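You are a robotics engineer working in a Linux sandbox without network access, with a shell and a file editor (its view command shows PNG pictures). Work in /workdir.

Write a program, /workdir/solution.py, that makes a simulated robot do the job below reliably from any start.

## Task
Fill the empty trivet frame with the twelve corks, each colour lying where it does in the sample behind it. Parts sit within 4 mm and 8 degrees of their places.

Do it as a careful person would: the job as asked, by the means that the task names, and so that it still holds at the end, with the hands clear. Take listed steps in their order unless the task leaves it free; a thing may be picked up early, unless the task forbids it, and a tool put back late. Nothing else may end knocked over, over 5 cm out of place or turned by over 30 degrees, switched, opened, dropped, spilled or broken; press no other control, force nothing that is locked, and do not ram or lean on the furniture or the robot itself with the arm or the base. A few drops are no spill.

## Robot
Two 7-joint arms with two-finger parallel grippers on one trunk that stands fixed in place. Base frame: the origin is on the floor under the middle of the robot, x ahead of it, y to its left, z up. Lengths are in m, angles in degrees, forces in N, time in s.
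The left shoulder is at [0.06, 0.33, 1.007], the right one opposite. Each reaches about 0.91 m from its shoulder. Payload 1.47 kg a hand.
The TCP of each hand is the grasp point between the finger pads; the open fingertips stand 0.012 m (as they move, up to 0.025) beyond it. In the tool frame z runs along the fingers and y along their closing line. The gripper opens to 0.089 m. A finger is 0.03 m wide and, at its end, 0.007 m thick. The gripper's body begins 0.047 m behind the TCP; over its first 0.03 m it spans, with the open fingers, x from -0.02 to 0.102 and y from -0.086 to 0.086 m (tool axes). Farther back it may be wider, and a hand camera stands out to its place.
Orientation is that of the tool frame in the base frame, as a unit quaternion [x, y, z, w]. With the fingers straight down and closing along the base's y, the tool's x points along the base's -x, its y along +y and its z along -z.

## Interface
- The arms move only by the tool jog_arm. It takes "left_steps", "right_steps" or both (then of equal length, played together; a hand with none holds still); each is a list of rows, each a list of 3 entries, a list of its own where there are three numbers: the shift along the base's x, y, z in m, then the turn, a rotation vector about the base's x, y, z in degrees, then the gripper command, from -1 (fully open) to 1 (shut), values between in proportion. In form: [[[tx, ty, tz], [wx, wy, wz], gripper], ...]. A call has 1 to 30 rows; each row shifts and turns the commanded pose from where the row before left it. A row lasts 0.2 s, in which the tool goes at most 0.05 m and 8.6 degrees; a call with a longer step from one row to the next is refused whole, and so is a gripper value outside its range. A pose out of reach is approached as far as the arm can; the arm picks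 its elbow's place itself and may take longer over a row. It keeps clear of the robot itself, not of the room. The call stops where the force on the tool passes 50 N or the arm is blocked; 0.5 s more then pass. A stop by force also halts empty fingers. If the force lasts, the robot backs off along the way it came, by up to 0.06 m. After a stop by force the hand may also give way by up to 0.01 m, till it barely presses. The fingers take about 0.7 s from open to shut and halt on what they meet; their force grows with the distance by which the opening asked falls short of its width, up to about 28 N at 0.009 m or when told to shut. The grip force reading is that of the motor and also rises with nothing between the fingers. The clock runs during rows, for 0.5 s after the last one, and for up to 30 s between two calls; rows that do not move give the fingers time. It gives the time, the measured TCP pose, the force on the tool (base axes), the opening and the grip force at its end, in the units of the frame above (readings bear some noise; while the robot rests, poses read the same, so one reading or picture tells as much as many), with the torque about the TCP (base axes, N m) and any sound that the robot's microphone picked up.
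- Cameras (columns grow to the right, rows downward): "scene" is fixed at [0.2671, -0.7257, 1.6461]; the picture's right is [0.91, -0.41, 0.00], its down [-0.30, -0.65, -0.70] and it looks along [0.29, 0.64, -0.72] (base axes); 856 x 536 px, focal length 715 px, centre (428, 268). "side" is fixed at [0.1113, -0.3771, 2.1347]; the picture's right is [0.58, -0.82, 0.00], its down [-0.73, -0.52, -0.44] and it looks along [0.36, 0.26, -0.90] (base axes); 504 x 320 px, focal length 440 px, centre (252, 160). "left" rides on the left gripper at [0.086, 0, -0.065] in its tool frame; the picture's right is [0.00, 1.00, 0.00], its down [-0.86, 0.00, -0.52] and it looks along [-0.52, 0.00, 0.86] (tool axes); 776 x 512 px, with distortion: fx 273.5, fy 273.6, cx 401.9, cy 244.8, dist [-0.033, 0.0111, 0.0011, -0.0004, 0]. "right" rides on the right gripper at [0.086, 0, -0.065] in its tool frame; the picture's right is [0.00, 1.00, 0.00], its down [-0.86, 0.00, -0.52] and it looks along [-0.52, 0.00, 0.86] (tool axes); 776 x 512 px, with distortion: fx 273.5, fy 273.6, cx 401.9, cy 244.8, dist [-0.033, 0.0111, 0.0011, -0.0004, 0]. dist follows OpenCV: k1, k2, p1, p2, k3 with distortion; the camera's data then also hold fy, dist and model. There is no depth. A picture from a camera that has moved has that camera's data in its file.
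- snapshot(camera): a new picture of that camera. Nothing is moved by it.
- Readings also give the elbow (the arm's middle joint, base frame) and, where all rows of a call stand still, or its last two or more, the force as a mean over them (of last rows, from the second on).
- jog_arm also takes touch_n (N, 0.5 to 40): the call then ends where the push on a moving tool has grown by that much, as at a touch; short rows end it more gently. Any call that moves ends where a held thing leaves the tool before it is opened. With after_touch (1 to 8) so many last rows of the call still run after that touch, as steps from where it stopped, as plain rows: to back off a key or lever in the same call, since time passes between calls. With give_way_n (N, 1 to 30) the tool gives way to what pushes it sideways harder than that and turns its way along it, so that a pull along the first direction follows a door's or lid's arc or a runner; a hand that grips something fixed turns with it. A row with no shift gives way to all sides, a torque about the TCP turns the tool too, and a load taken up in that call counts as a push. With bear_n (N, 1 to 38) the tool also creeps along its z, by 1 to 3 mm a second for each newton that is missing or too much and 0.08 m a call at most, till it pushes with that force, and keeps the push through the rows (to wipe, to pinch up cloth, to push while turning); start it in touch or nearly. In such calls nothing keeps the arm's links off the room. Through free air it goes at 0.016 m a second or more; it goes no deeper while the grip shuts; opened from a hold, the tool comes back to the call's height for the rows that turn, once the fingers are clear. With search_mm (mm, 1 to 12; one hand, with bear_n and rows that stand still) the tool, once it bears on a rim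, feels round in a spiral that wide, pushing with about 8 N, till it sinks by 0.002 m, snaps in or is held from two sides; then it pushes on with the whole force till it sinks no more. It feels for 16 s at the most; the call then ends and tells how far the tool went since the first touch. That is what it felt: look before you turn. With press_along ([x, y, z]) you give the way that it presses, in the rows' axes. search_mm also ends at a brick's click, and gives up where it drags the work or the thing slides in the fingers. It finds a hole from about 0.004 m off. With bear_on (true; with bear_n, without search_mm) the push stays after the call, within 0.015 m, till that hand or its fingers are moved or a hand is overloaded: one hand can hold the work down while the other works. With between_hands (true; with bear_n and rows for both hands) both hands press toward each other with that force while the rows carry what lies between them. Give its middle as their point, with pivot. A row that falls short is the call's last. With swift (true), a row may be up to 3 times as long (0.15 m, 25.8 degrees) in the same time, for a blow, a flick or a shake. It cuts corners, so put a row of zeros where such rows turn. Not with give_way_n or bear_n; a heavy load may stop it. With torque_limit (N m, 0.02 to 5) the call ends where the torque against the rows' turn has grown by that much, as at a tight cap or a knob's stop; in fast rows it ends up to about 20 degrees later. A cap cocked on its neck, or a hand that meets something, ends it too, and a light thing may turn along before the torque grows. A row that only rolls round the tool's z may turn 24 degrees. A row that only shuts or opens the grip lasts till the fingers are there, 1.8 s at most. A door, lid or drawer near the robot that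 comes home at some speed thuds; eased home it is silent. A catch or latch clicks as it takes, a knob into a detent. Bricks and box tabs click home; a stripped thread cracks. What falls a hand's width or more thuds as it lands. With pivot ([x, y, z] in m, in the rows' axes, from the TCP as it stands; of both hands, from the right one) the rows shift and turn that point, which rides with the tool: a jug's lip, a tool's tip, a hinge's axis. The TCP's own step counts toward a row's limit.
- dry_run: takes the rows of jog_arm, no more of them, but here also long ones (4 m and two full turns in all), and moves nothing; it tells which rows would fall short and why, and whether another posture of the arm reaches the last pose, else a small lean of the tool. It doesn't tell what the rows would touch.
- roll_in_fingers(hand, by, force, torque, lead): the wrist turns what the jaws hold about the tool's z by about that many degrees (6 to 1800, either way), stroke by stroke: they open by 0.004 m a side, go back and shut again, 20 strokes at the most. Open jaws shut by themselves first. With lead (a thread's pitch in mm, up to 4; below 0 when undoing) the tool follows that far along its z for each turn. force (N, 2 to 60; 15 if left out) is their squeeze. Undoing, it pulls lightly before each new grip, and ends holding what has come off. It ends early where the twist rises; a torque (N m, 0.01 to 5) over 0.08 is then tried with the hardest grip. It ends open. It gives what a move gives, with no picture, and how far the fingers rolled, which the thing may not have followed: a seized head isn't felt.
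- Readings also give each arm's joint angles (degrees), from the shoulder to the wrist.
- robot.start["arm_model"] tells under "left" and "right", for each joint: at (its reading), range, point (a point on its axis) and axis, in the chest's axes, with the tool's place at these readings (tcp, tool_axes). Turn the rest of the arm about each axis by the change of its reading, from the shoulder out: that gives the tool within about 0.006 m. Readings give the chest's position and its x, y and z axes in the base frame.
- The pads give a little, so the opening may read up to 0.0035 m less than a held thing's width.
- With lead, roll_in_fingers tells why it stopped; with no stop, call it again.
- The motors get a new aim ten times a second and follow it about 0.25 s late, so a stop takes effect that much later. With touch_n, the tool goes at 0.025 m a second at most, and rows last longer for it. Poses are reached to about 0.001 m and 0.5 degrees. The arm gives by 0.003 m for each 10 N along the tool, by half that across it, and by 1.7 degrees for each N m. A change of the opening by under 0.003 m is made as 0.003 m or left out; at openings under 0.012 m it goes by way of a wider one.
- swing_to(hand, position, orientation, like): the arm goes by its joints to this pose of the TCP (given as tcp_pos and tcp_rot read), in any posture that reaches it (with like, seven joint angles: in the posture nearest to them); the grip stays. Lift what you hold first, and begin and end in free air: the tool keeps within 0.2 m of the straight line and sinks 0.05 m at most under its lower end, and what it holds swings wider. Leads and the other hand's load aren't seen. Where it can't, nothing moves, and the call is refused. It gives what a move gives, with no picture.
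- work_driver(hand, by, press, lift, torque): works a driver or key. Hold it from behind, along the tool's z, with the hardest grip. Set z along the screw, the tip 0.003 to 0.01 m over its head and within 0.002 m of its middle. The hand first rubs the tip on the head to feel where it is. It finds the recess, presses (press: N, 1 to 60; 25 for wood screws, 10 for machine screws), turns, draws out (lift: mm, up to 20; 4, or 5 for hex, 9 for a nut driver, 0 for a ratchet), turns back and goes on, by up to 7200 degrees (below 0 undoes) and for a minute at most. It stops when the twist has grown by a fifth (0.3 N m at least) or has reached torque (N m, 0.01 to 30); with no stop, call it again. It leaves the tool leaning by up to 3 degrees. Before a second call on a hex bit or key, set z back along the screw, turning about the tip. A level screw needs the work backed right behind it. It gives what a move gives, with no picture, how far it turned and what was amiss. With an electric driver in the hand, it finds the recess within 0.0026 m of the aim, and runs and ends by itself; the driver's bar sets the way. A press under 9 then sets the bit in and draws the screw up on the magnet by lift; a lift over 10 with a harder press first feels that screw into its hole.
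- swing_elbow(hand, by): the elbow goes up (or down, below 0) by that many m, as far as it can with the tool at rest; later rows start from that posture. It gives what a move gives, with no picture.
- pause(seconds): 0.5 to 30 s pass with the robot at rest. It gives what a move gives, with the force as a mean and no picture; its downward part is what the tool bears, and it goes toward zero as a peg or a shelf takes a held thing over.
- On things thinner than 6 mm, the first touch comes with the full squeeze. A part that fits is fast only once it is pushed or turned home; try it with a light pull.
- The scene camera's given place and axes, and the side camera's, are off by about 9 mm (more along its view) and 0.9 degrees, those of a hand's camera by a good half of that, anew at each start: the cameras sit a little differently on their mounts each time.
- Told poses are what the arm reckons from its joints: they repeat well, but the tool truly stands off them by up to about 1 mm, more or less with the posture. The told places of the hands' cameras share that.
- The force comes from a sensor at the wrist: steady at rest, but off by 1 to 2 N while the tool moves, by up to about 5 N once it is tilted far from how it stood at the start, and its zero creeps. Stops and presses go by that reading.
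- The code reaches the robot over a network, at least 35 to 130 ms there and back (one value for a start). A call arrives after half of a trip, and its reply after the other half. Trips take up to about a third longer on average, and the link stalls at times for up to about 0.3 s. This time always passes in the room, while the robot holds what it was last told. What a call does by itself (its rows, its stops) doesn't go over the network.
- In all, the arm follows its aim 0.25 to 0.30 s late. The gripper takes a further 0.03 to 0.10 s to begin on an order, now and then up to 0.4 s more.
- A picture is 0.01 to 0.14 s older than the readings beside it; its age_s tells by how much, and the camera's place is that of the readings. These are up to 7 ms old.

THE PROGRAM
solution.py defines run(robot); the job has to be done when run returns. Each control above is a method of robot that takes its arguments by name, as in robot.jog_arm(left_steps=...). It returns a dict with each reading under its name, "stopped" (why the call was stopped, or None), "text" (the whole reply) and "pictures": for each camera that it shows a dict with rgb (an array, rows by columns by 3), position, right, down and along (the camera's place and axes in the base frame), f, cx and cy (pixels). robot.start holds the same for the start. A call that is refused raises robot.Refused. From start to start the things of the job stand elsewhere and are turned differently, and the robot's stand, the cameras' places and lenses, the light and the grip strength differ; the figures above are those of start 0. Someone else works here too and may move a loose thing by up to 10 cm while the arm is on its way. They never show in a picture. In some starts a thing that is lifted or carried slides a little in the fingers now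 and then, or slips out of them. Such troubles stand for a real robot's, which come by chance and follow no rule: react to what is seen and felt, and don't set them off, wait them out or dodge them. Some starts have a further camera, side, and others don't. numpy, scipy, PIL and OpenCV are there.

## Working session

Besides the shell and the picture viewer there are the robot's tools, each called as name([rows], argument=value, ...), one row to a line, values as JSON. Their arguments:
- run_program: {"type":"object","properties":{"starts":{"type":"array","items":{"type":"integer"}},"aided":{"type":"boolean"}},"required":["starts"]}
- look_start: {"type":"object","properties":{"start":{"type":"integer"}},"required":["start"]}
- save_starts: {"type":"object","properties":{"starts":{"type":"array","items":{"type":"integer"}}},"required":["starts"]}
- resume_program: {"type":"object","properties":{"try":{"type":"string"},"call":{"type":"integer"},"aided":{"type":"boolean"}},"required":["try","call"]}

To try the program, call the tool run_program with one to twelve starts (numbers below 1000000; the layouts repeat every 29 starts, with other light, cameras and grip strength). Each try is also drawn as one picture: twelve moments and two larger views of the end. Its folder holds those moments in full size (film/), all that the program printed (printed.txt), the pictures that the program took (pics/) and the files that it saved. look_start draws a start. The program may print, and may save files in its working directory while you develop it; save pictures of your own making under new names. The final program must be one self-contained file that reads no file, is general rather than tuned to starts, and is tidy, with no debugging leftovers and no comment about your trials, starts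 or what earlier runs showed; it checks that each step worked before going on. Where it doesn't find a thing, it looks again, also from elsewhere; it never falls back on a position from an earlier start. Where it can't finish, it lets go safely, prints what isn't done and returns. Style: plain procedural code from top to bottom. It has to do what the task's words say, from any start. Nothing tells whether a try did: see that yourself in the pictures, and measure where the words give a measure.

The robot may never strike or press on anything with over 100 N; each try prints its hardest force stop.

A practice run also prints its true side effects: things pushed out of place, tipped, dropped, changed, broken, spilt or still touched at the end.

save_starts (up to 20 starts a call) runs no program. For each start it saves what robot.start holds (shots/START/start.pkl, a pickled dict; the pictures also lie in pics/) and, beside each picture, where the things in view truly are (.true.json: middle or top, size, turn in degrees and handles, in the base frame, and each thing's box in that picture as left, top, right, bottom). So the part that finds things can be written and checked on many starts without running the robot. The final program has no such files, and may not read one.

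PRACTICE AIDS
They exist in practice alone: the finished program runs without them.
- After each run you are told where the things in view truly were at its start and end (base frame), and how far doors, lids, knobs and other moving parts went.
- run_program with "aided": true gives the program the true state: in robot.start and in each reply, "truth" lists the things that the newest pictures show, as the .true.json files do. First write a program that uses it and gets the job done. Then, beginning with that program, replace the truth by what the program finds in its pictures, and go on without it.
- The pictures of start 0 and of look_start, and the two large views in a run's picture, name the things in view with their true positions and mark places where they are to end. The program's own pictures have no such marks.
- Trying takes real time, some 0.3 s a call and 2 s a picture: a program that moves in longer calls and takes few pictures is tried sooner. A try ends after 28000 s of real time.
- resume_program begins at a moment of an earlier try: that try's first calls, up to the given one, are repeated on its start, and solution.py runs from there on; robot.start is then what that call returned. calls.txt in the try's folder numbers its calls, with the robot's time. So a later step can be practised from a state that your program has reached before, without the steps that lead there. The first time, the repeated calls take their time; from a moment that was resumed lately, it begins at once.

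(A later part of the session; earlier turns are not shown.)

View /workdir/dev/m0.png

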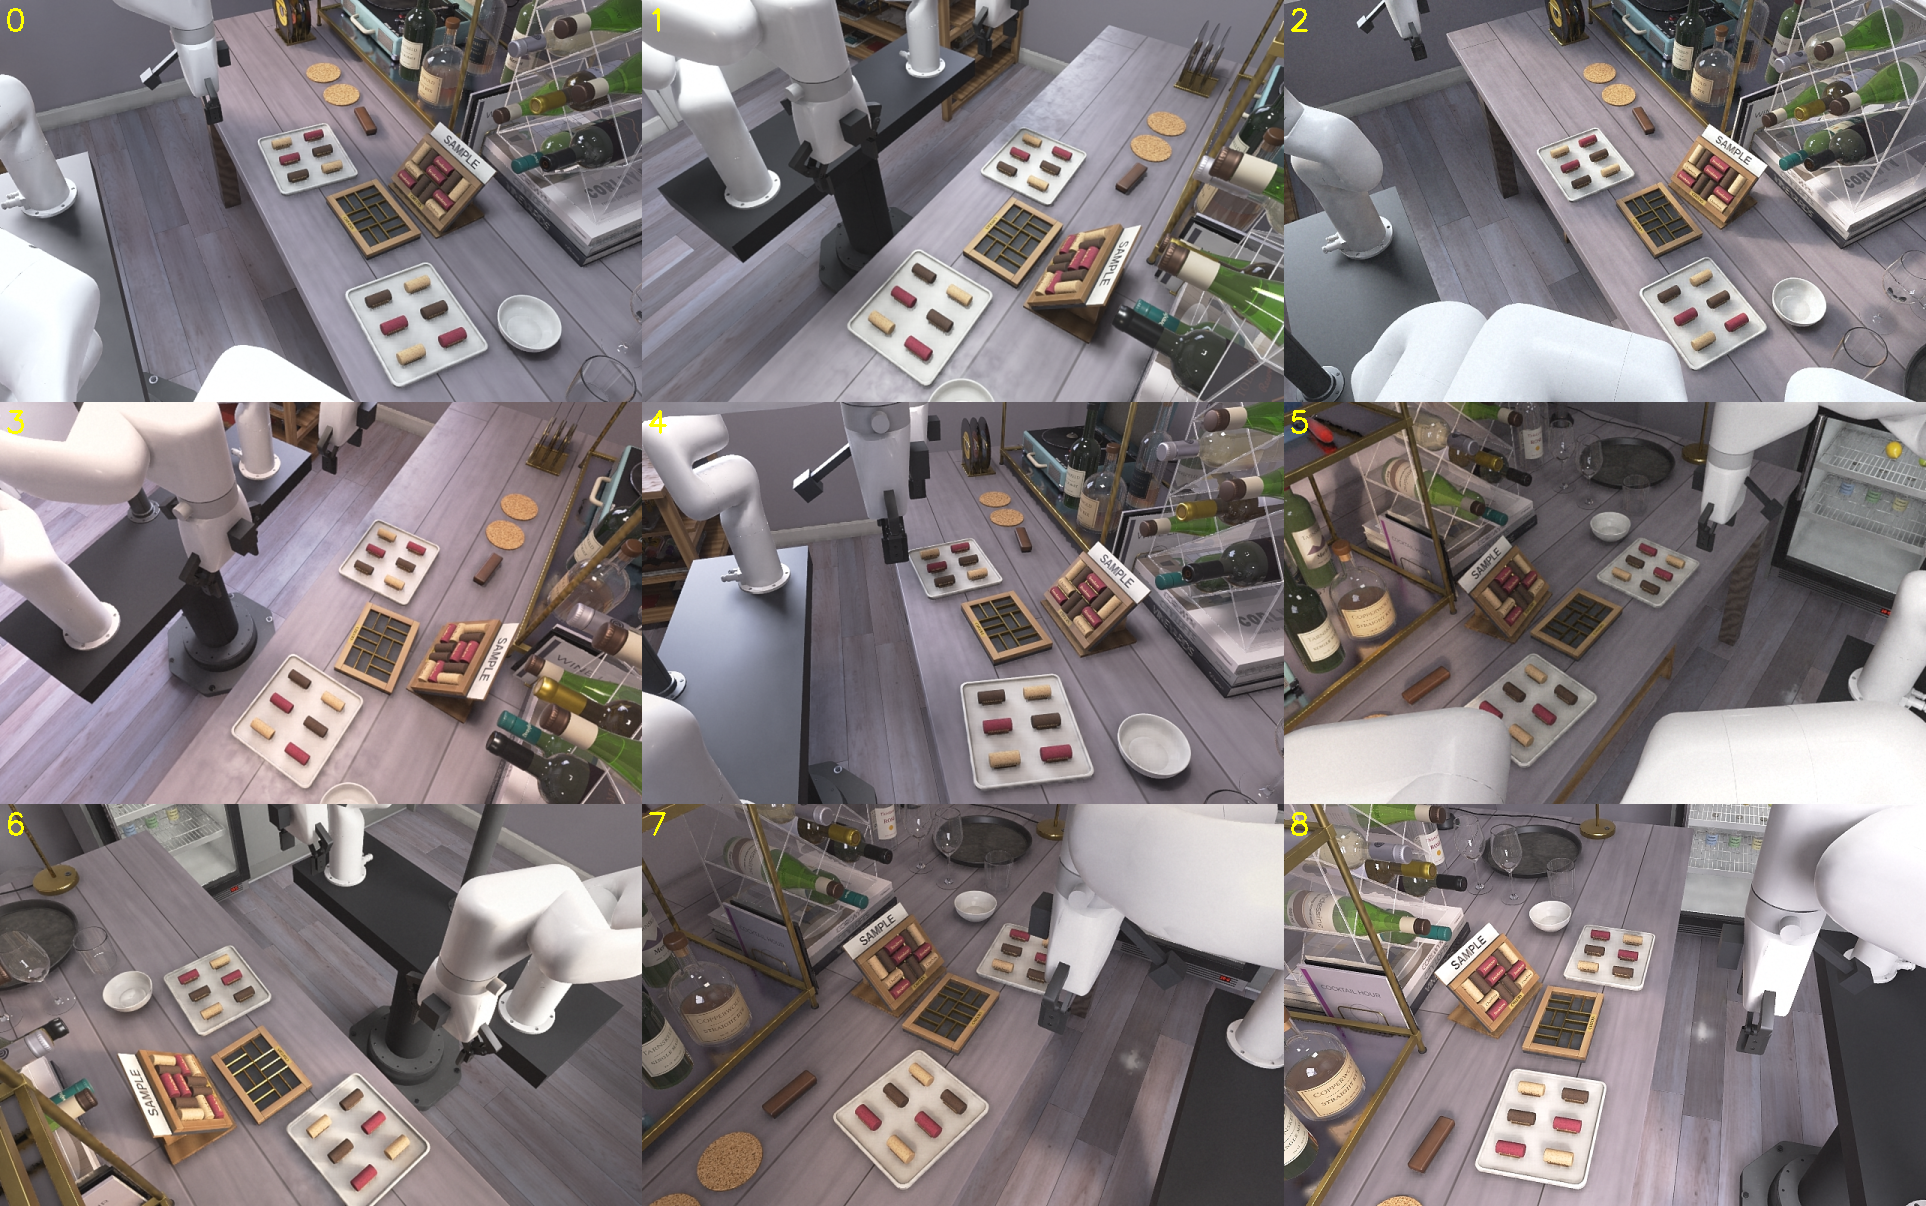

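View /workdir/dev/m1.png

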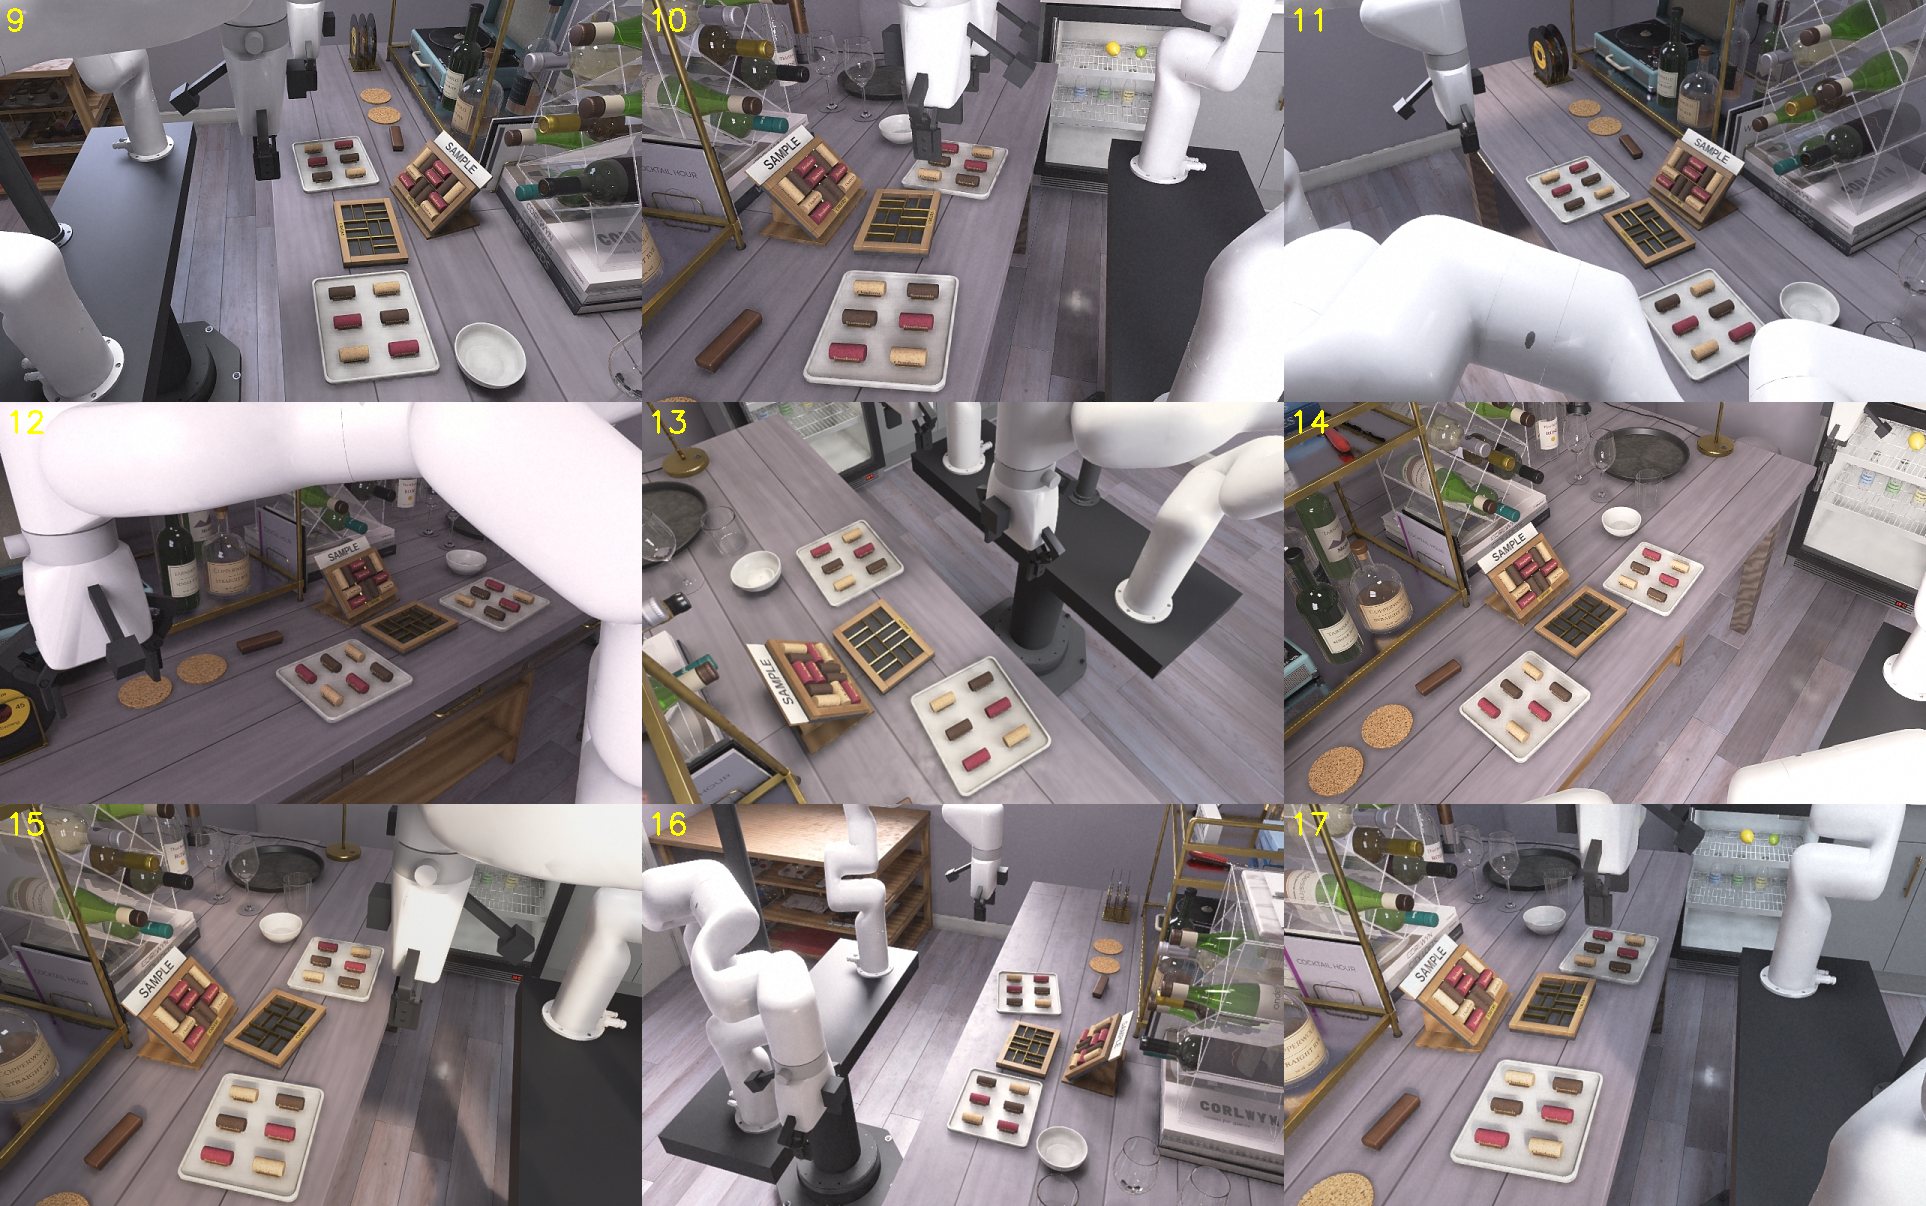

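View /workdir/dev/z.png

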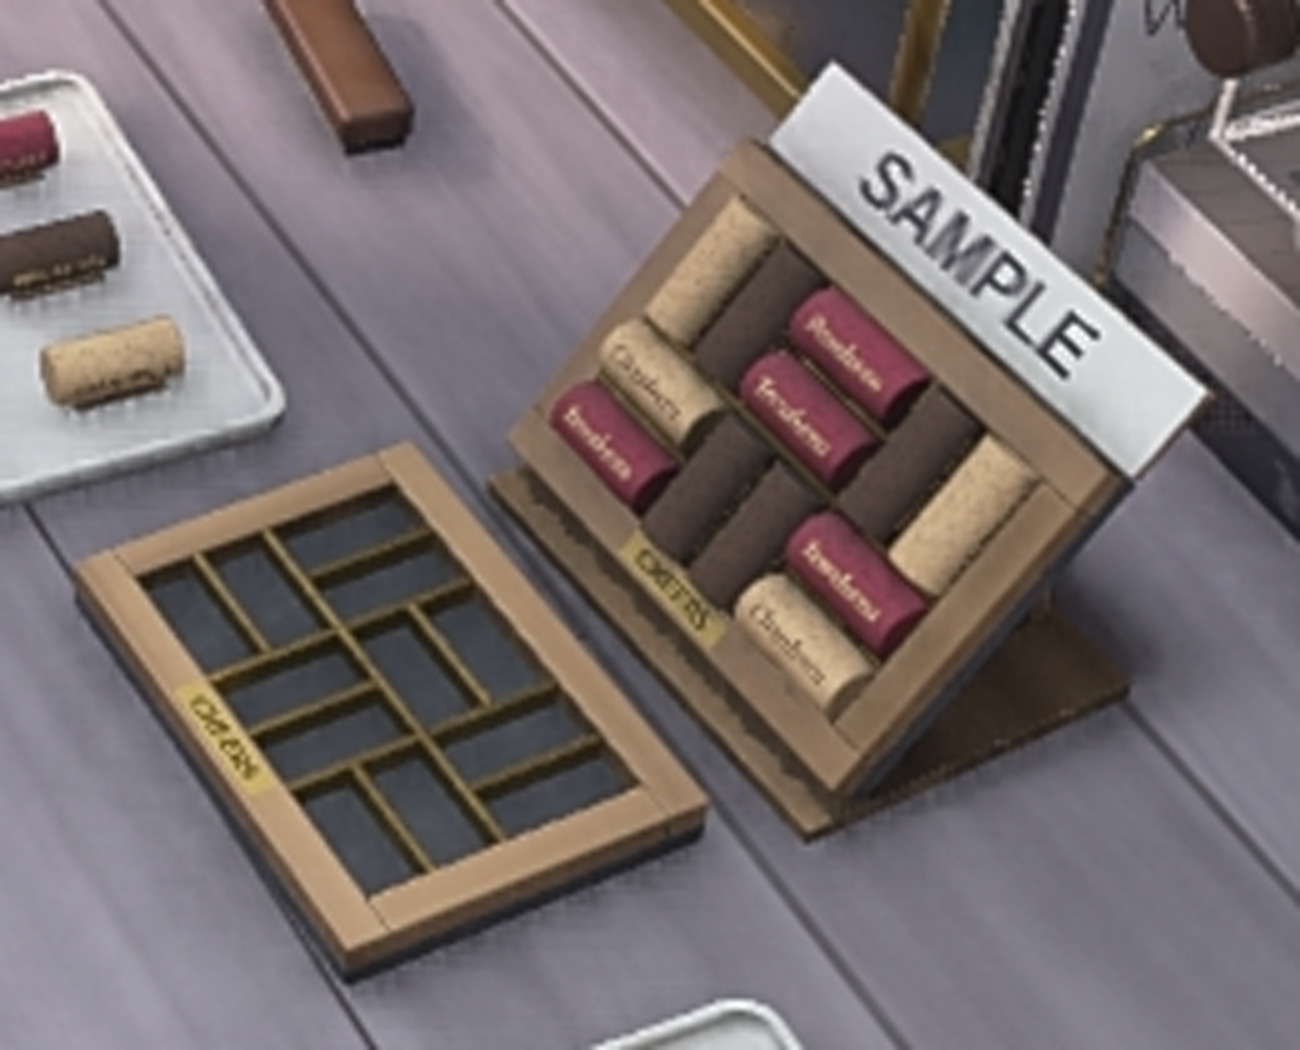

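```bash
cd /workdir; cat > dev/base.py <<'E'
import pickle, time
import numpy as np, cv2
from scipy.spatial.transform import Rotation as Rot
DOWN = np.diag([-1., 1., -1.])
def rz(d): return Rot.from_euler('z', d, degrees=True).as_matrix()
def rx(d): return Rot.from_euler('x', d, degrees=True).as_matrix()
def ry(d): return Rot.from_euler('y', d, degrees=True).as_matrix()
S = {}
LOG = []
def pose(h):
    r = S['r']
    return np.array(r[h+'_tcp_pos']), Rot.from_quat(r[h+'_tcp_rot']).as_matrix()
def gcmd(w): return float(np.clip(1-2*w/0.089,-1,1))
def move(robot, h, p, R=None, g=None, step=0.04, turn=8, hold=0, **kw):
    p0, R0 = pose(h)
    if R is None: R = R0
    if g is None: g = S.get(h+'g', -1.)
    S[h+'g'] = g
    d = np.array(p)-p0
    w = Rot.from_matrix(R@R0.T).as_rotvec(degrees=True)
    n = max(1, int(np.ceil(max(np.linalg.norm(d)/step, np.linalg.norm(w)/turn))))
    rows = [[list(map(float,d/n)), list(map(float,w/n)), g]]*n + [[[0,0,0],[0,0,0],g]]*hold
    t=time.time()
    for i in range(0,len(rows),30):
        r = robot.jog_arm(**{h+'_steps': rows[i:i+30]}, **kw)
        S['r'] = r
        if r['stopped']: break
    p1,R1 = pose(h)
    print('move',h,np.round(p,4),'err mm',np.round((p1-p)*1e3,1),'deg',np.round(Rot.from_matrix(R1@R.T).as_rotvec(degrees=True),2),'stop',r['stopped'],'gap',r[h+'_finger_gap'],'gf',r[h+'_gripper_force'],'F',r[h+'_contact_force'],'J',r[h+'_joint angles'],'t',r['time'],'pics',list(r.get('pictures',{})),'real %.1f'%(time.time()-t))
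    return r
def snap(robot,h,name):
    r = robot.snapshot(camera=h)
    pic = dict(r['pictures'][h]); 
    LOG.append(dict(name=name,pic=pic,read={k:v for k,v in S['r'].items() if k!='pictures'},truth=r.get('truth')))
    pickle.dump(LOG,open('log.pkl','wb'))
    return r
E
cat dev/base.py > solution.py; cat >> solution.py <<'E'
def run(robot):
    S['r']=robot.start
    T=robot.start['truth']
    print(type(T), T if not isinstance(T,list) else T[:2])
    fr=[t for t in T if t['name']=='trivet frame'][0]
    c=np.array(fr['centre'])
    h='left'
    r=move(robot,h,[c[0]-0.08,c[1],0.95],DOWN)
    print(r['text'])
    r=snap(robot,h,'a'); print(r['text'], list(r))
    move(robot,h,[c[0]-0.04,c[1],0.86],ry(-15)@DOWN); snap(robot,h,'b')
    move(robot,h,[c[0]-0.04,c[1],0.83],ry(-15)@DOWN); snap(robot,h,'c')
    move(robot,h,[c[0]-0.04,c[1],0.83],ry(-15)@DOWN,g=gcmd(0.048),hold=3); snap(robot,h,'d')
    move(robot,h,[c[0]-0.04,c[1],0.83],ry(-15)@DOWN,g=gcmd(0.022),hold=3); snap(robot,h,'e')
    move(robot,h,[c[0]-0.04,c[1],0.83],ry(-15)@DOWN,g=1,hold=3); snap(robot,h,'f')
    move(robot,h,[c[0]-0.05,c[1]+0.03,0.86],rz(45)@DOWN,g=-1); snap(robot,h,'g')
    move(robot,h,[c[0]-0.05,c[1]+0.04,0.85],rz(90)@DOWN); snap(robot,h,'h')
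    robot.snapshot(camera='scene')
    move(robot,h,[0.647,0.188,0.87],rz(90)@DOWN); snap(robot,h,'i')
    move(robot,h,[0.601,0.128,0.82],rz(86)@DOWN,g=gcmd(0.066)); snap(robot,h,'j')
    robot.snapshot(camera='scene')
E
```

```text
(no output)
```

run_program(starts=[0], aided=true)

```text
start 0: the program ran to its end; ended at 17 s after 22 calls; force stops 0; side effects: none; picture: runs/003_start0/film.png
truly, at the start (base frame, m): trivet frame middle [0.697, -0.055, 0.771], turned -88.0 degrees; wine-stained cork middle [0.607, -0.307, 0.776], turned -91.0 degrees; pale cork middle [0.609, 0.252, 0.776], turned -94.0 degrees; dark cork middle [0.691, -0.309, 0.776], turned -91.0 degrees; dark cork middle [0.601, 0.128, 0.776], turned -94.0 degrees; pale cork middle [0.685, 0.123, 0.776], turned -94.0 degrees; wine-stained cork middle [0.692, 0.247, 0.776], turned -94.0 degrees; pale cork middle [0.606, -0.369, 0.776], turned -91.0 degrees; dark cork middle [0.609, -0.245, 0.776], turned -91.0 degrees; wine-stained cork middle [0.605, 0.19, 0.776], turned -94.0 degrees; wine-stained cork middle [0.689, -0.371, 0.776], turned -91.0 degrees; dark cork middle [0.689, 0.185, 0.776], turned -94.0 degrees; pale cork middle [0.692, -0.247, 0.776], turned -91.0 degrees; cork tray middle [0.647, 0.188, 0.766], turned -94.0 degrees
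truly, at the end (base frame, m): trivet frame middle [0.697, -0.055, 0.771], turned -88.0 degrees; wine-stained cork middle [0.607, -0.307, 0.776], turned -91.0 degrees; pale cork middle [0.609, 0.252, 0.776], turned -94.0 degrees; dark cork middle [0.691, -0.309, 0.776], turned -91.0 degrees; dark cork middle [0.601, 0.128, 0.776], turned -94.0 degrees; pale cork middle [0.685, 0.123, 0.776], turned -94.0 degrees; wine-stained cork middle [0.692, 0.247, 0.776], turned -94.0 degrees; pale cork middle [0.606, -0.369, 0.776], turned -91.0 degrees; dark cork middle [0.609, -0.245, 0.776], turned -91.0 degrees; wine-stained cork middle [0.605, 0.19, 0.776], turned -94.0 degrees; wine-stained cork middle [0.689, -0.371, 0.776], turned -91.0 degrees; dark cork middle [0.689, 0.185, 0.776], turned -94.0 degrees; pale cork middle [0.692, -0.247, 0.776], turned -91.0 degrees; cork tray middle [0.647, 0.188, 0.766], turned -94.0 degrees; record brush middle [0.84, 0.25, 0.771], turned -98.0 degrees; middle table drawer middle [0.713, -0.05, 0.639], slid to 0.0 (shut 0.0, open 0.33)
truly, parts that move: middle table drawer slides from 0 (shut) to 330 (open) mm: 0 at the start, 0 to 0 on the way, 0 at the end
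, 0.8]
left_ft_torque: [0.05, 0.02, 0.0]
left_finger_gap: 0.0888
left_gripper_force: 0.1
left_joint angles: [38.3, 47.8, -7.5, 49.8, 5.6, 82.8, -147.5]
left_elbow: [0.2621, 0.1789, 1.165]
right_tcp_pos: [0.3375, -0.6187, 1.0085]
right_tcp_rot: [0.0, 1.0, -0.001, 0.001]
right_contact_force: [-0.6, 0.2, 0.4]
right_ft_torque: [-0.04, -0.09, 0.01]
right_finger_gap: 0.0888
right_gripper_force: 0.0
right_joint angles: [-42.7, -14.8, -3.1, 125.4, -0.8, 69.2, 134.6]
right_elbow: [0.0399, -0.316, 1.304]
left joints allow a turn about the tool's z of: [30.0, -340.0]
chest position: [-0.0002, -0.0, 1.0069]
chest axes: [[1.0, 0.0, 0.0001], [0.0, 1.0, 0.0], [-0.0001, 0.0, 1.0]]
taken ['stopped', 'text', 'taken', 'truth', 'pictures']
move left [ 0.657 -0.055  0.86 ] err mm [0.1 0.3 0.8] deg [-0.13 -0.06  0.1 ] stop None gap 0.0888 gf 0.0 F [0.4, -0.2, 1.0] J [43.9, 45.8, -13.3, 73.2, 1.1, 49.4, -144.9] t 3.5 pics [] real 0.4
move left [ 0.657 -0.055  0.83 ] err mm [ 0.3 -0.2 -0.9] deg [-0.07 -0.06 -0.36] stop None gap 0.0888 gf 0.0 F [0.1, -0.2, 0.1] J [43.3, 48.1, -12.4, 74.3, 0.9, 45.9, -144.9] t 5.1 pics [] real 0.5
move left [ 0.657 -0.055  0.83 ] err mm [-1.   0.2 -1.2] deg [-0.16  0.07  0.33] stop None gap 0.048 gf 0.0 F [0.1, -0.3, 0.1] J [43.6, 48.0, -12.6, 74.6, 0.8, 46.0, -144.1] t 7.4 pics [] real 0.6
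move left [ 0.657 -0.055  0.83 ] err mm [ 0.1 -0.3 -0.1] deg [-0.08  0.07 -0.24] stop None gap 0.022 gf 0.0 F [0.0, -0.3, 0.1] J [43.4, 48.1, -12.4, 74.3, 0.8, 46.1, -144.7] t 8.8 pics [] real 0.4
move left [ 0.657 -0.055  0.83 ] err mm [0.3 0.2 0. ] deg [ 0.42 -0.06  0.29] stop None gap 0.0 gf 22.1 F [0.1, -0.3, 0.0] J [43.7, 48.2, -12.8, 74.1, 0.5, 46.3, -144.0] t 10.3 pics [] real 0.4
move left [ 0.647 -0.025  0.86 ] err mm [-0.3 -0.5 -0.6] deg [-0.04  0.11 -0.08] stop None gap 0.0888 gf 0.1 F [0.0, -0.3, 0.2] J [40.3, 52.5, -17.0, 58.1, 14.2, 71.2, -110.0] t 12.2 pics [] real 0.5
move left [ 0.647 -0.015  0.85 ] err mm [0.1 0.7 0.4] deg [-0.08 -0.08  0.16] stop None gap 0.0888 gf 0.1 F [0.1, -0.2, 0.3] J [43.4, 52.0, -23.1, 62.0, 19.4, 69.3, -68.3] t 14.2 pics [] real 0.6
move left [0.647 0.188 0.87 ] err mm [-0.7 -1.2  0.3] deg [-0.16 -0.16 -0.08] stop None gap 0.0888 gf 0.0 F [-0.2, -0.1, 0.4] J [37.3, 34.4, -30.0, 90.4, 19.3, 60.2, -88.2] t 16.1 pics [] real 0.5
move left [0.601 0.128 0.82 ] err mm [ 0.5  1.4 -0.5] deg [ 0.24 -0.09  0.03] stop None gap 0.0659 gf 0.0 F [0.1, 0.0, 0.2] J [43.6, 33.3, -27.1, 100.4, 18.4, 50.7, -85.4] t 17.3 pics [] real 0.4
```

```bash
cd /workdir; ls -R runs/003_start0 | head -80; cat runs/003_start0/calls.txt; head -c 2500 runs/003_start0/printed.txt
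```

```text
runs/003_start0:
calls.txt
film
film.png
log.pkl
pics
printed.txt
solution.py

runs/003_start0/film:
00_0s.png
01_0s.png
02_5s.png
03_5s.png
04_10s.png
05_10s.png
06_14s.png
07_14s.png
08_17s.png
09_17s.png
10_17s.png
11_17s.png

runs/003_start0/pics:
000_left.json
000_left.png
000_right.json
000_right.png
000_scene.json
000_scene.png
000_side.json
000_side.png
002_left.json
002_left.png
004_left.json
004_left.png
007_left.json
007_left.png
009_left.json
009_left.png
011_left.json
011_left.png
014_left.json
014_left.png
016_left.json
016_left.png
018_left.json
018_left.png
019_scene.json
019_scene.png
021_left.json
021_left.png
023_left.json
023_left.png
024_scene.json
024_scene.png
1 2.2 s jog_arm
2 2.3 s snapshot
3 3.5 s jog_arm
4 3.5 s snapshot
5 5.1 s jog_arm
6 5.2 s snapshot
7 7.4 s jog_arm
8 7.4 s snapshot
9 8.8 s jog_arm
10 8.9 s snapshot
11 10.3 s jog_arm
12 10.3 s snapshot
13 12.2 s jog_arm
14 12.2 s snapshot
15 14.2 s jog_arm
16 14.2 s snapshot
17 14.2 s snapshot
18 16.1 s jog_arm
19 16.1 s snapshot
20 17.3 s jog_arm
21 17.4 s snapshot
22 17.4 s snapshot
<class 'list'> [{'name': 'trivet frame', 'centre': [0.697, -0.055, 0.771], 'size': [0.182, 0.131, 0.022], 'yaw': -88.0, 'tilt': 0, 'foot_top_z': [0.76, 0.782]}, {'name': 'wine-stained cork', 'centre': [0.607, -0.307, 0.776], 'size': [0.022, 0.022, 0.048], 'yaw': -91.0, 'tilt': 90, 'foot_top_z': [0.765, 0.787]}]
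move left [ 0.617 -0.055  0.95 ] err mm [0.  0.  1.6] deg [0.11 0.   0.  ] stop None gap 0.0888 gf 0.1 F [0.2, -0.4, 0.8] J [38.3, 47.8, -7.5, 49.8, 5.6, 82.8, -147.5] t 2.2 pics [] real 0.7
time: 2.2
left_tcp_pos: [0.617, -0.055, 0.9516]
left_tcp_rot: [0.0, 1.0, 0.001, 0.0]
left_contact_force: [0.2, -0.4, 0.8]
left_ft_torque: [0.05, 0.02, 0.0]
left_finger_gap: 0.0888
left_gripper_force: 0.1
left_joint angles: [38.3, 47.8, -7.5, 49.8, 5.6, 82.8, -147.5]
left_elbow: [0.2621, 0.1789, 1.165]
right_tcp_pos: [0.3375, -0.6187, 1.0085]
right_tcp_rot: [0.0, 1.0, -0.001, 0.001]
right_contact_force: [-0.6, 0.2, 0.4]
right_ft_torque: [-0.04, -0.09, 0.01]
right_finger_gap: 0.0888
right_gripper_force: 0.0
right_joint angles: [-42.7, -14.8, -3.1, 125.4, -0.8, 69.2, 134.6]
right_elbow: [0.0399, -0.316, 1.304]
left joints allow a turn about the tool's z of: [30.0, -340.0]
chest position: [-0.0002, -0.0, 1.0069]
chest axes: [[1.0, 0.0, 0.0001], [0.0, 1.0, 0.0], [-0.0001, 0.0, 1.0]]
taken ['stopped', 'text', 'taken', 'truth', 'pictures']
move left [ 0.657 -0.055  0.86 ] err mm [0.1 0.3 0.8] deg [-0.13 -0.06  0.1 ] stop None gap 0.0888 gf 0.0 F [0.4, -0.2, 1.0] J [43.9, 45.8, -13.3, 73.2, 1.1, 49.4, -144.9] t 3.5 pics [] real 0.4
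move left [ 0.657 -0.055  0.83 ] err mm [ 0.3 -0.2 -0.9] deg [-0.07 -0.06 -0.36] stop None gap 0.0888 gf 0.0 F [0.1, -0.2, 0.1] J [43.3, 48.1, -12.4, 74.3, 0.9, 45.9, -144.9] t 5.1 pics [] real 0.5
move left [ 0.657 -0.055  0.83 ] err mm [-1.   0.2 -1.2] deg [-0.16  0.07  0.33] stop None gap 0.048 gf 0.0 F [0.1, -0.3, 0.1] J [43.6, 48.0, -12.6, 74.6, 0.8, 46.0, -144.1] t 7.4 pics [] real 0.6
move left [ 0.657 -0.055  0.83 ] err mm [ 0.1 -0.3 -0.1] deg [-0.08  0.07 -0.24] stop None gap 0.022 gf 0.0 F [0.0, -0.3, 0.1] J [43.4, 48.1, -12.4, 74.3, 0.8, 46.1, -144.7] t 8.8 pics [] real 0.4
move left [ 0.657 -0.055  0.83 ] err mm [0.3 0.2 0. ] deg [ 0.42 -0.06  0.29] stop None gap 0.0 gf 22.1 F [0.1, -0.3, 0.0] J [43.7, 48.2, -12.8, 74.1, 0.5, 46.3, -144.0] t 10.3 pics [] real 0.4
move left [ 0.647 -0.025  0.86 ] err mm [-0.3 -0.5 -0.6] deg [-0.04  0.11 -0.08] stop None gap 0.0888 gf 0.1 F [0.0, -0.3, 0.2] J [40.3, 52.5, -17.0, 58.1, 14.2, 71.2, -1
```

```bash
cd /workdir; cat > dev/mm.py <<'E'
import sys,cv2,numpy as np
# mm.py out cols scale files...
out,cols,sc=sys.argv[1],int(sys.argv[2]),float(sys.argv[3])
ims=[]
for f in sys.argv[4:]:
    im=cv2.resize(cv2.imread(f),(int(776*sc),int(512*sc)),interpolation=cv2.INTER_AREA if sc<1 else cv2.INTER_CUBIC)
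    cv2.putText(im,f.split('/')[-1][:-4],(5,20),0,0.6,(0,255,255),2); ims.append(im)
while len(ims)%cols: ims.append(np.zeros_like(ims[0]))
cv2.imwrite(out,np.vstack([np.hstack(ims[i:i+cols]) for i in range(0,len(ims),cols)]))
E
p=runs/003_start0/pics; python3 dev/mm.py dev/a.png 2 1 $p/002_left.png $p/004_left.png $p/007_left.png $p/009_left.png $p/011_left.png $p/014_left.png;  python3 dev/mm.py dev/b.png 2 1 $p/016_left.png $p/018_left.png $p/019_scene.png $p/021_left.png $p/023_left.png $p/024_scene.png
```

```text
(no output)
```

View /workdir/dev/a.png

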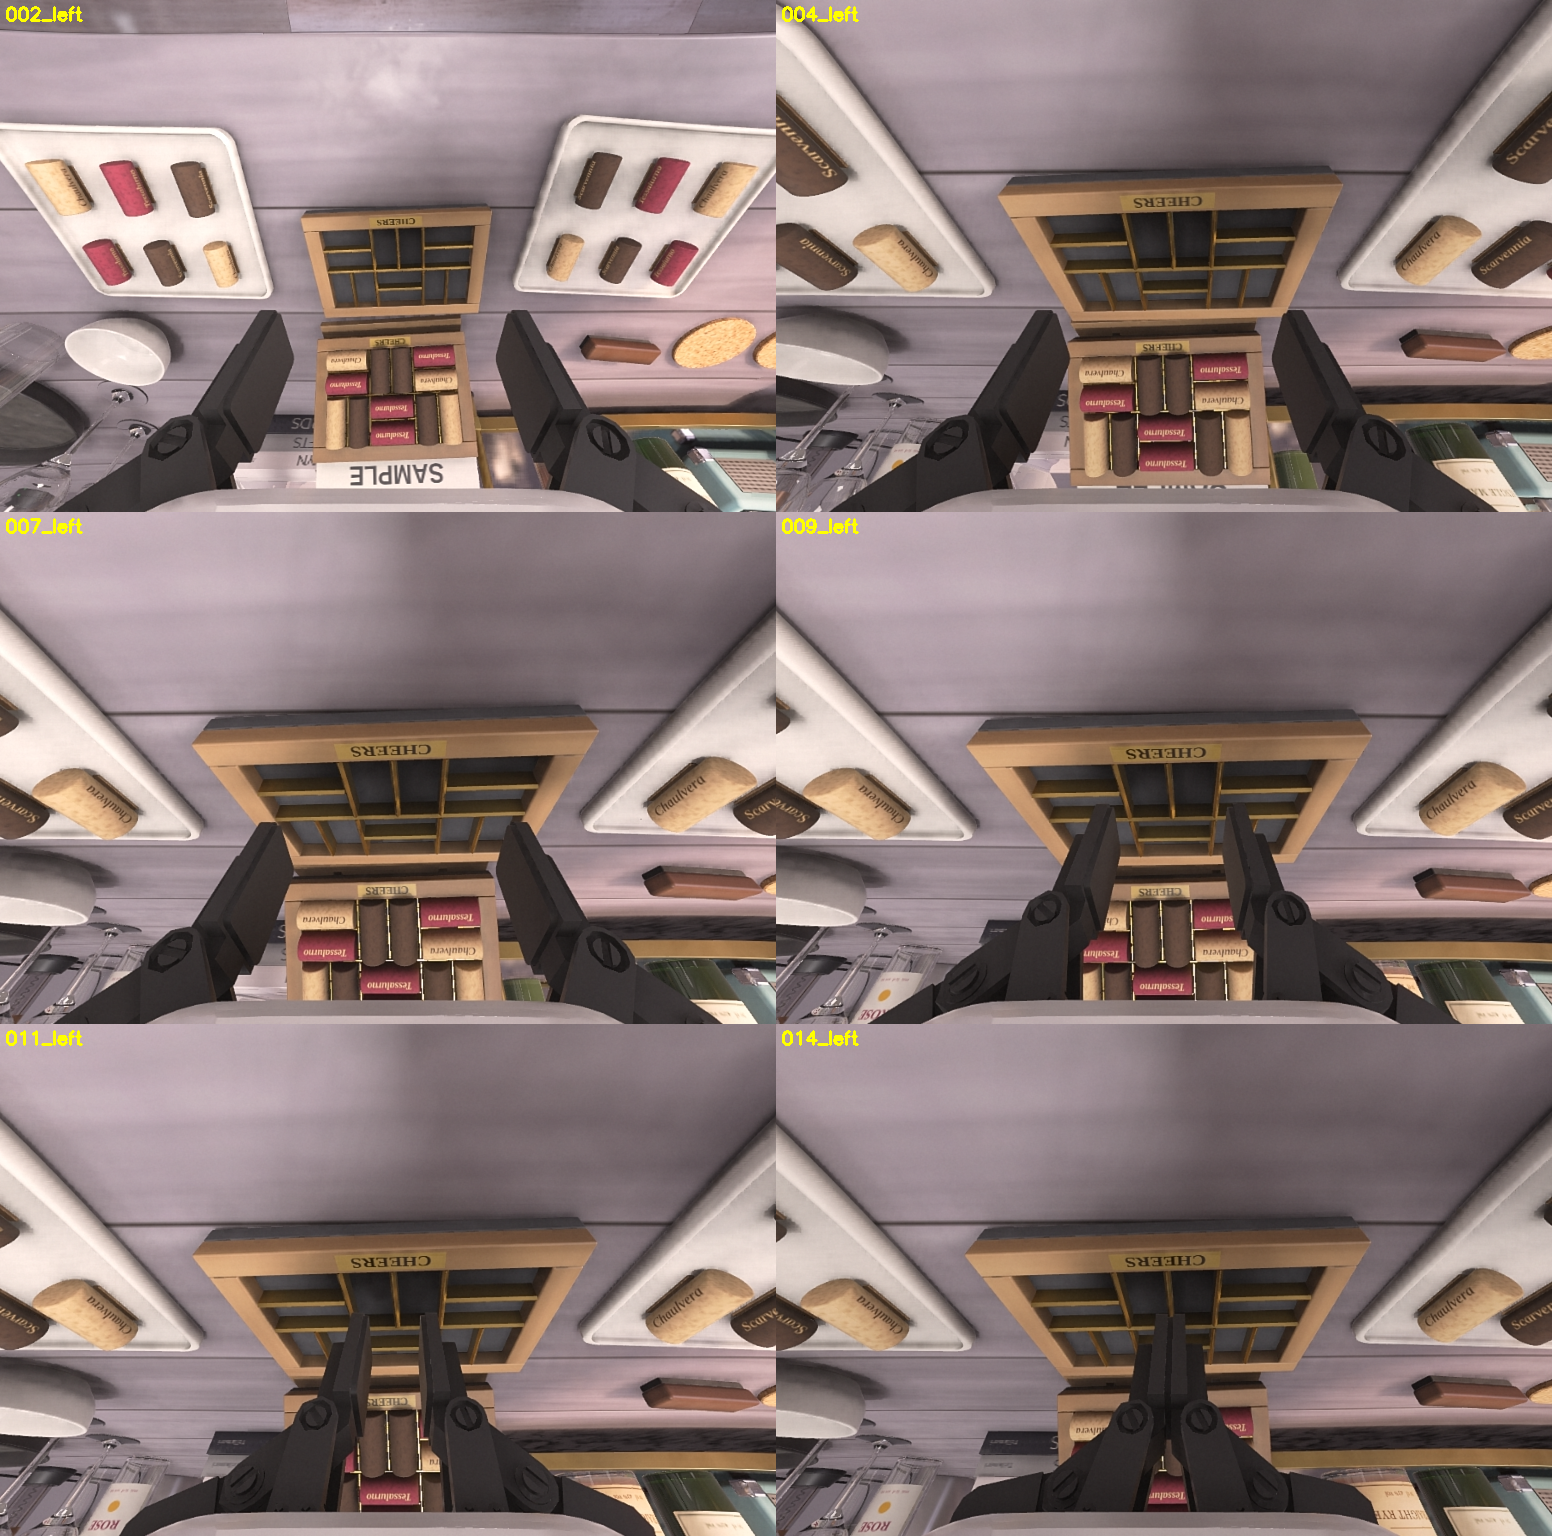

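View /workdir/dev/b.png

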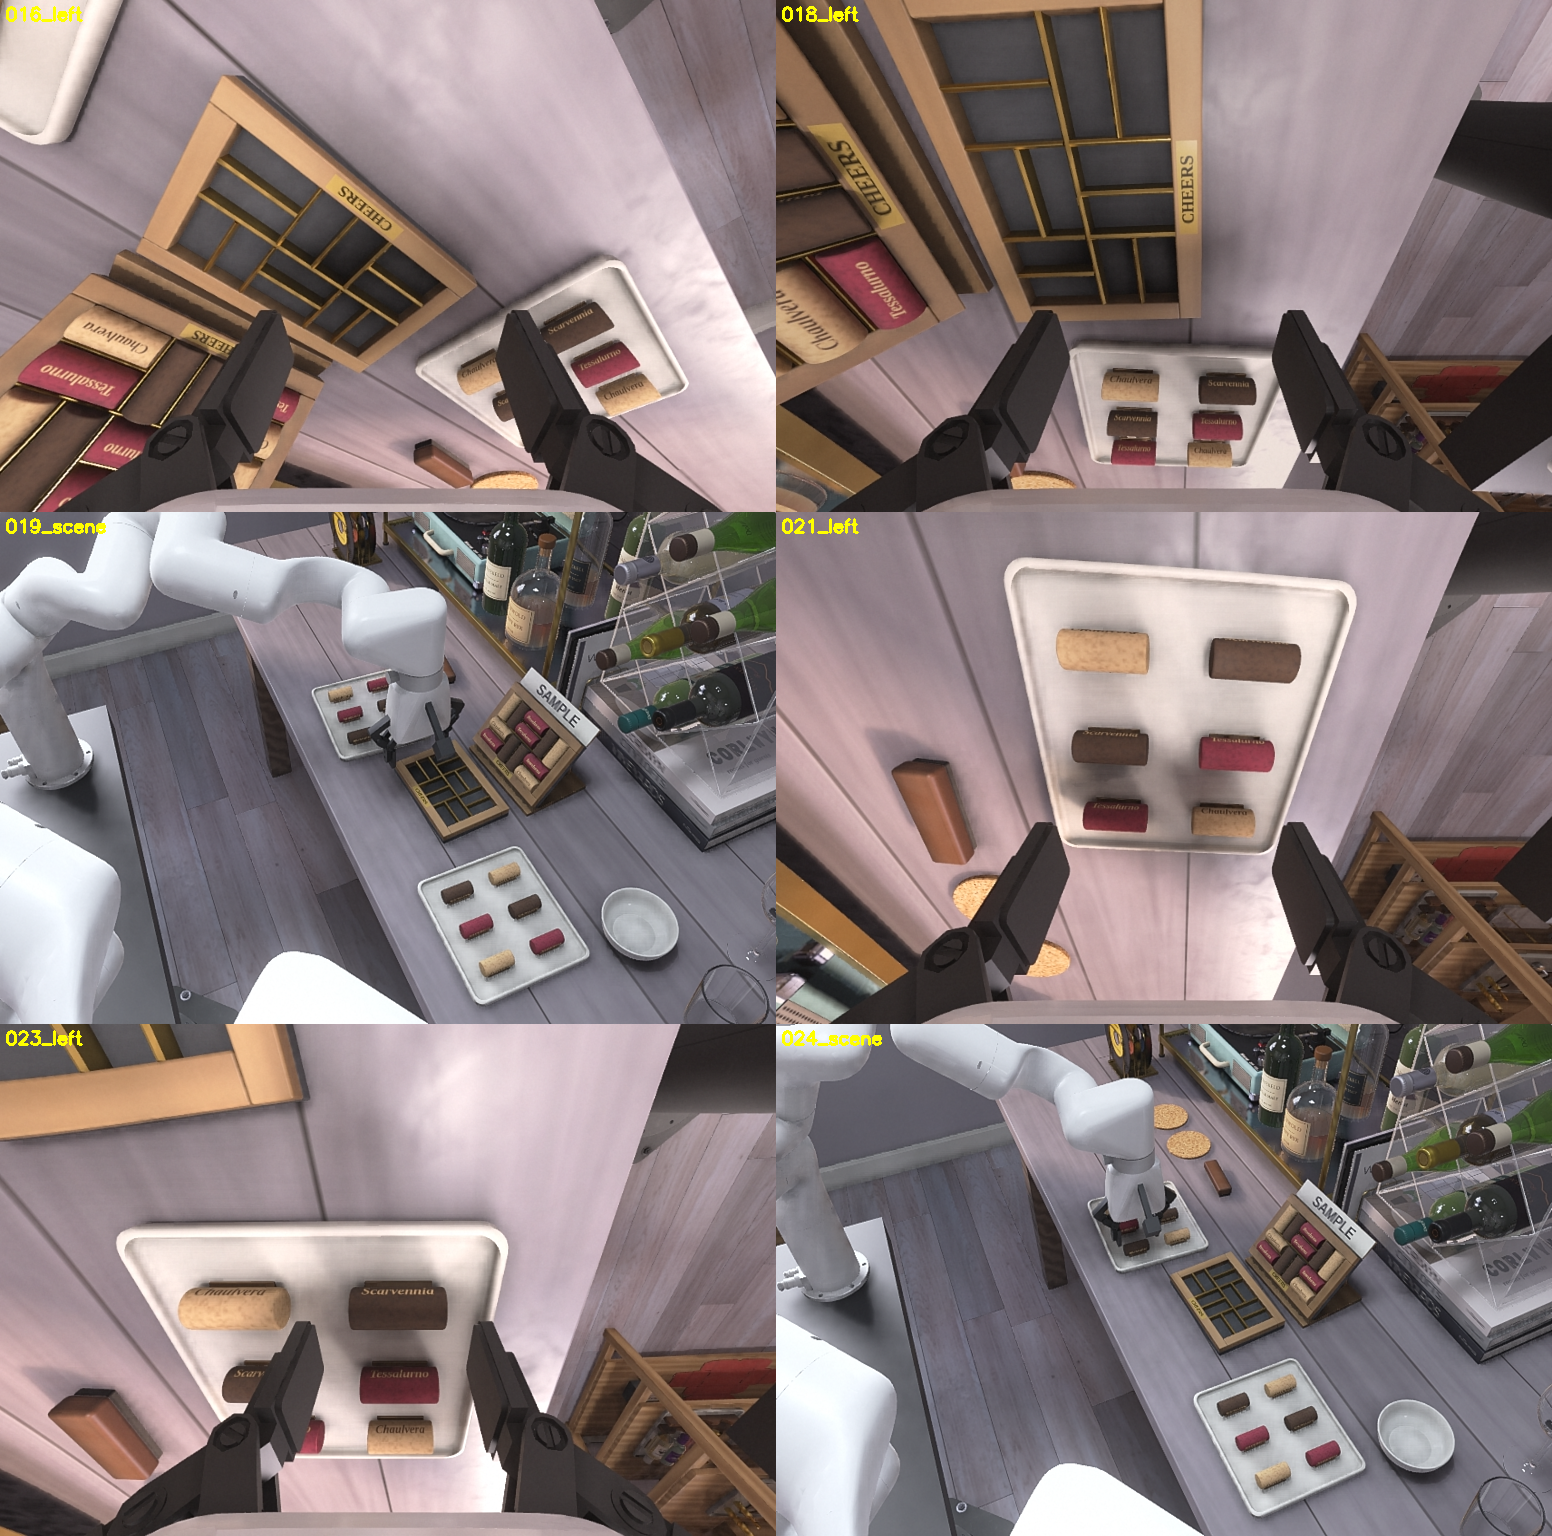

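```bash
cd /workdir; python3 -c "
import cv2
p='runs/003_start0/pics/'
a=cv2.imread(p+'018_left.png')[0:340,110:450]; cv2.imwrite('dev/a.png',cv2.resize(a,None,fx=4,fy=4,interpolation=cv2.INTER_CUBIC))
a=cv2.imread(p+'007_left.png')[180:400,180:610]; cv2.imwrite('dev/b.png',cv2.resize(a,None,fx=4,fy=4,interpolation=cv2.INTER_CUBIC))
"
```

```text
(no output)
```

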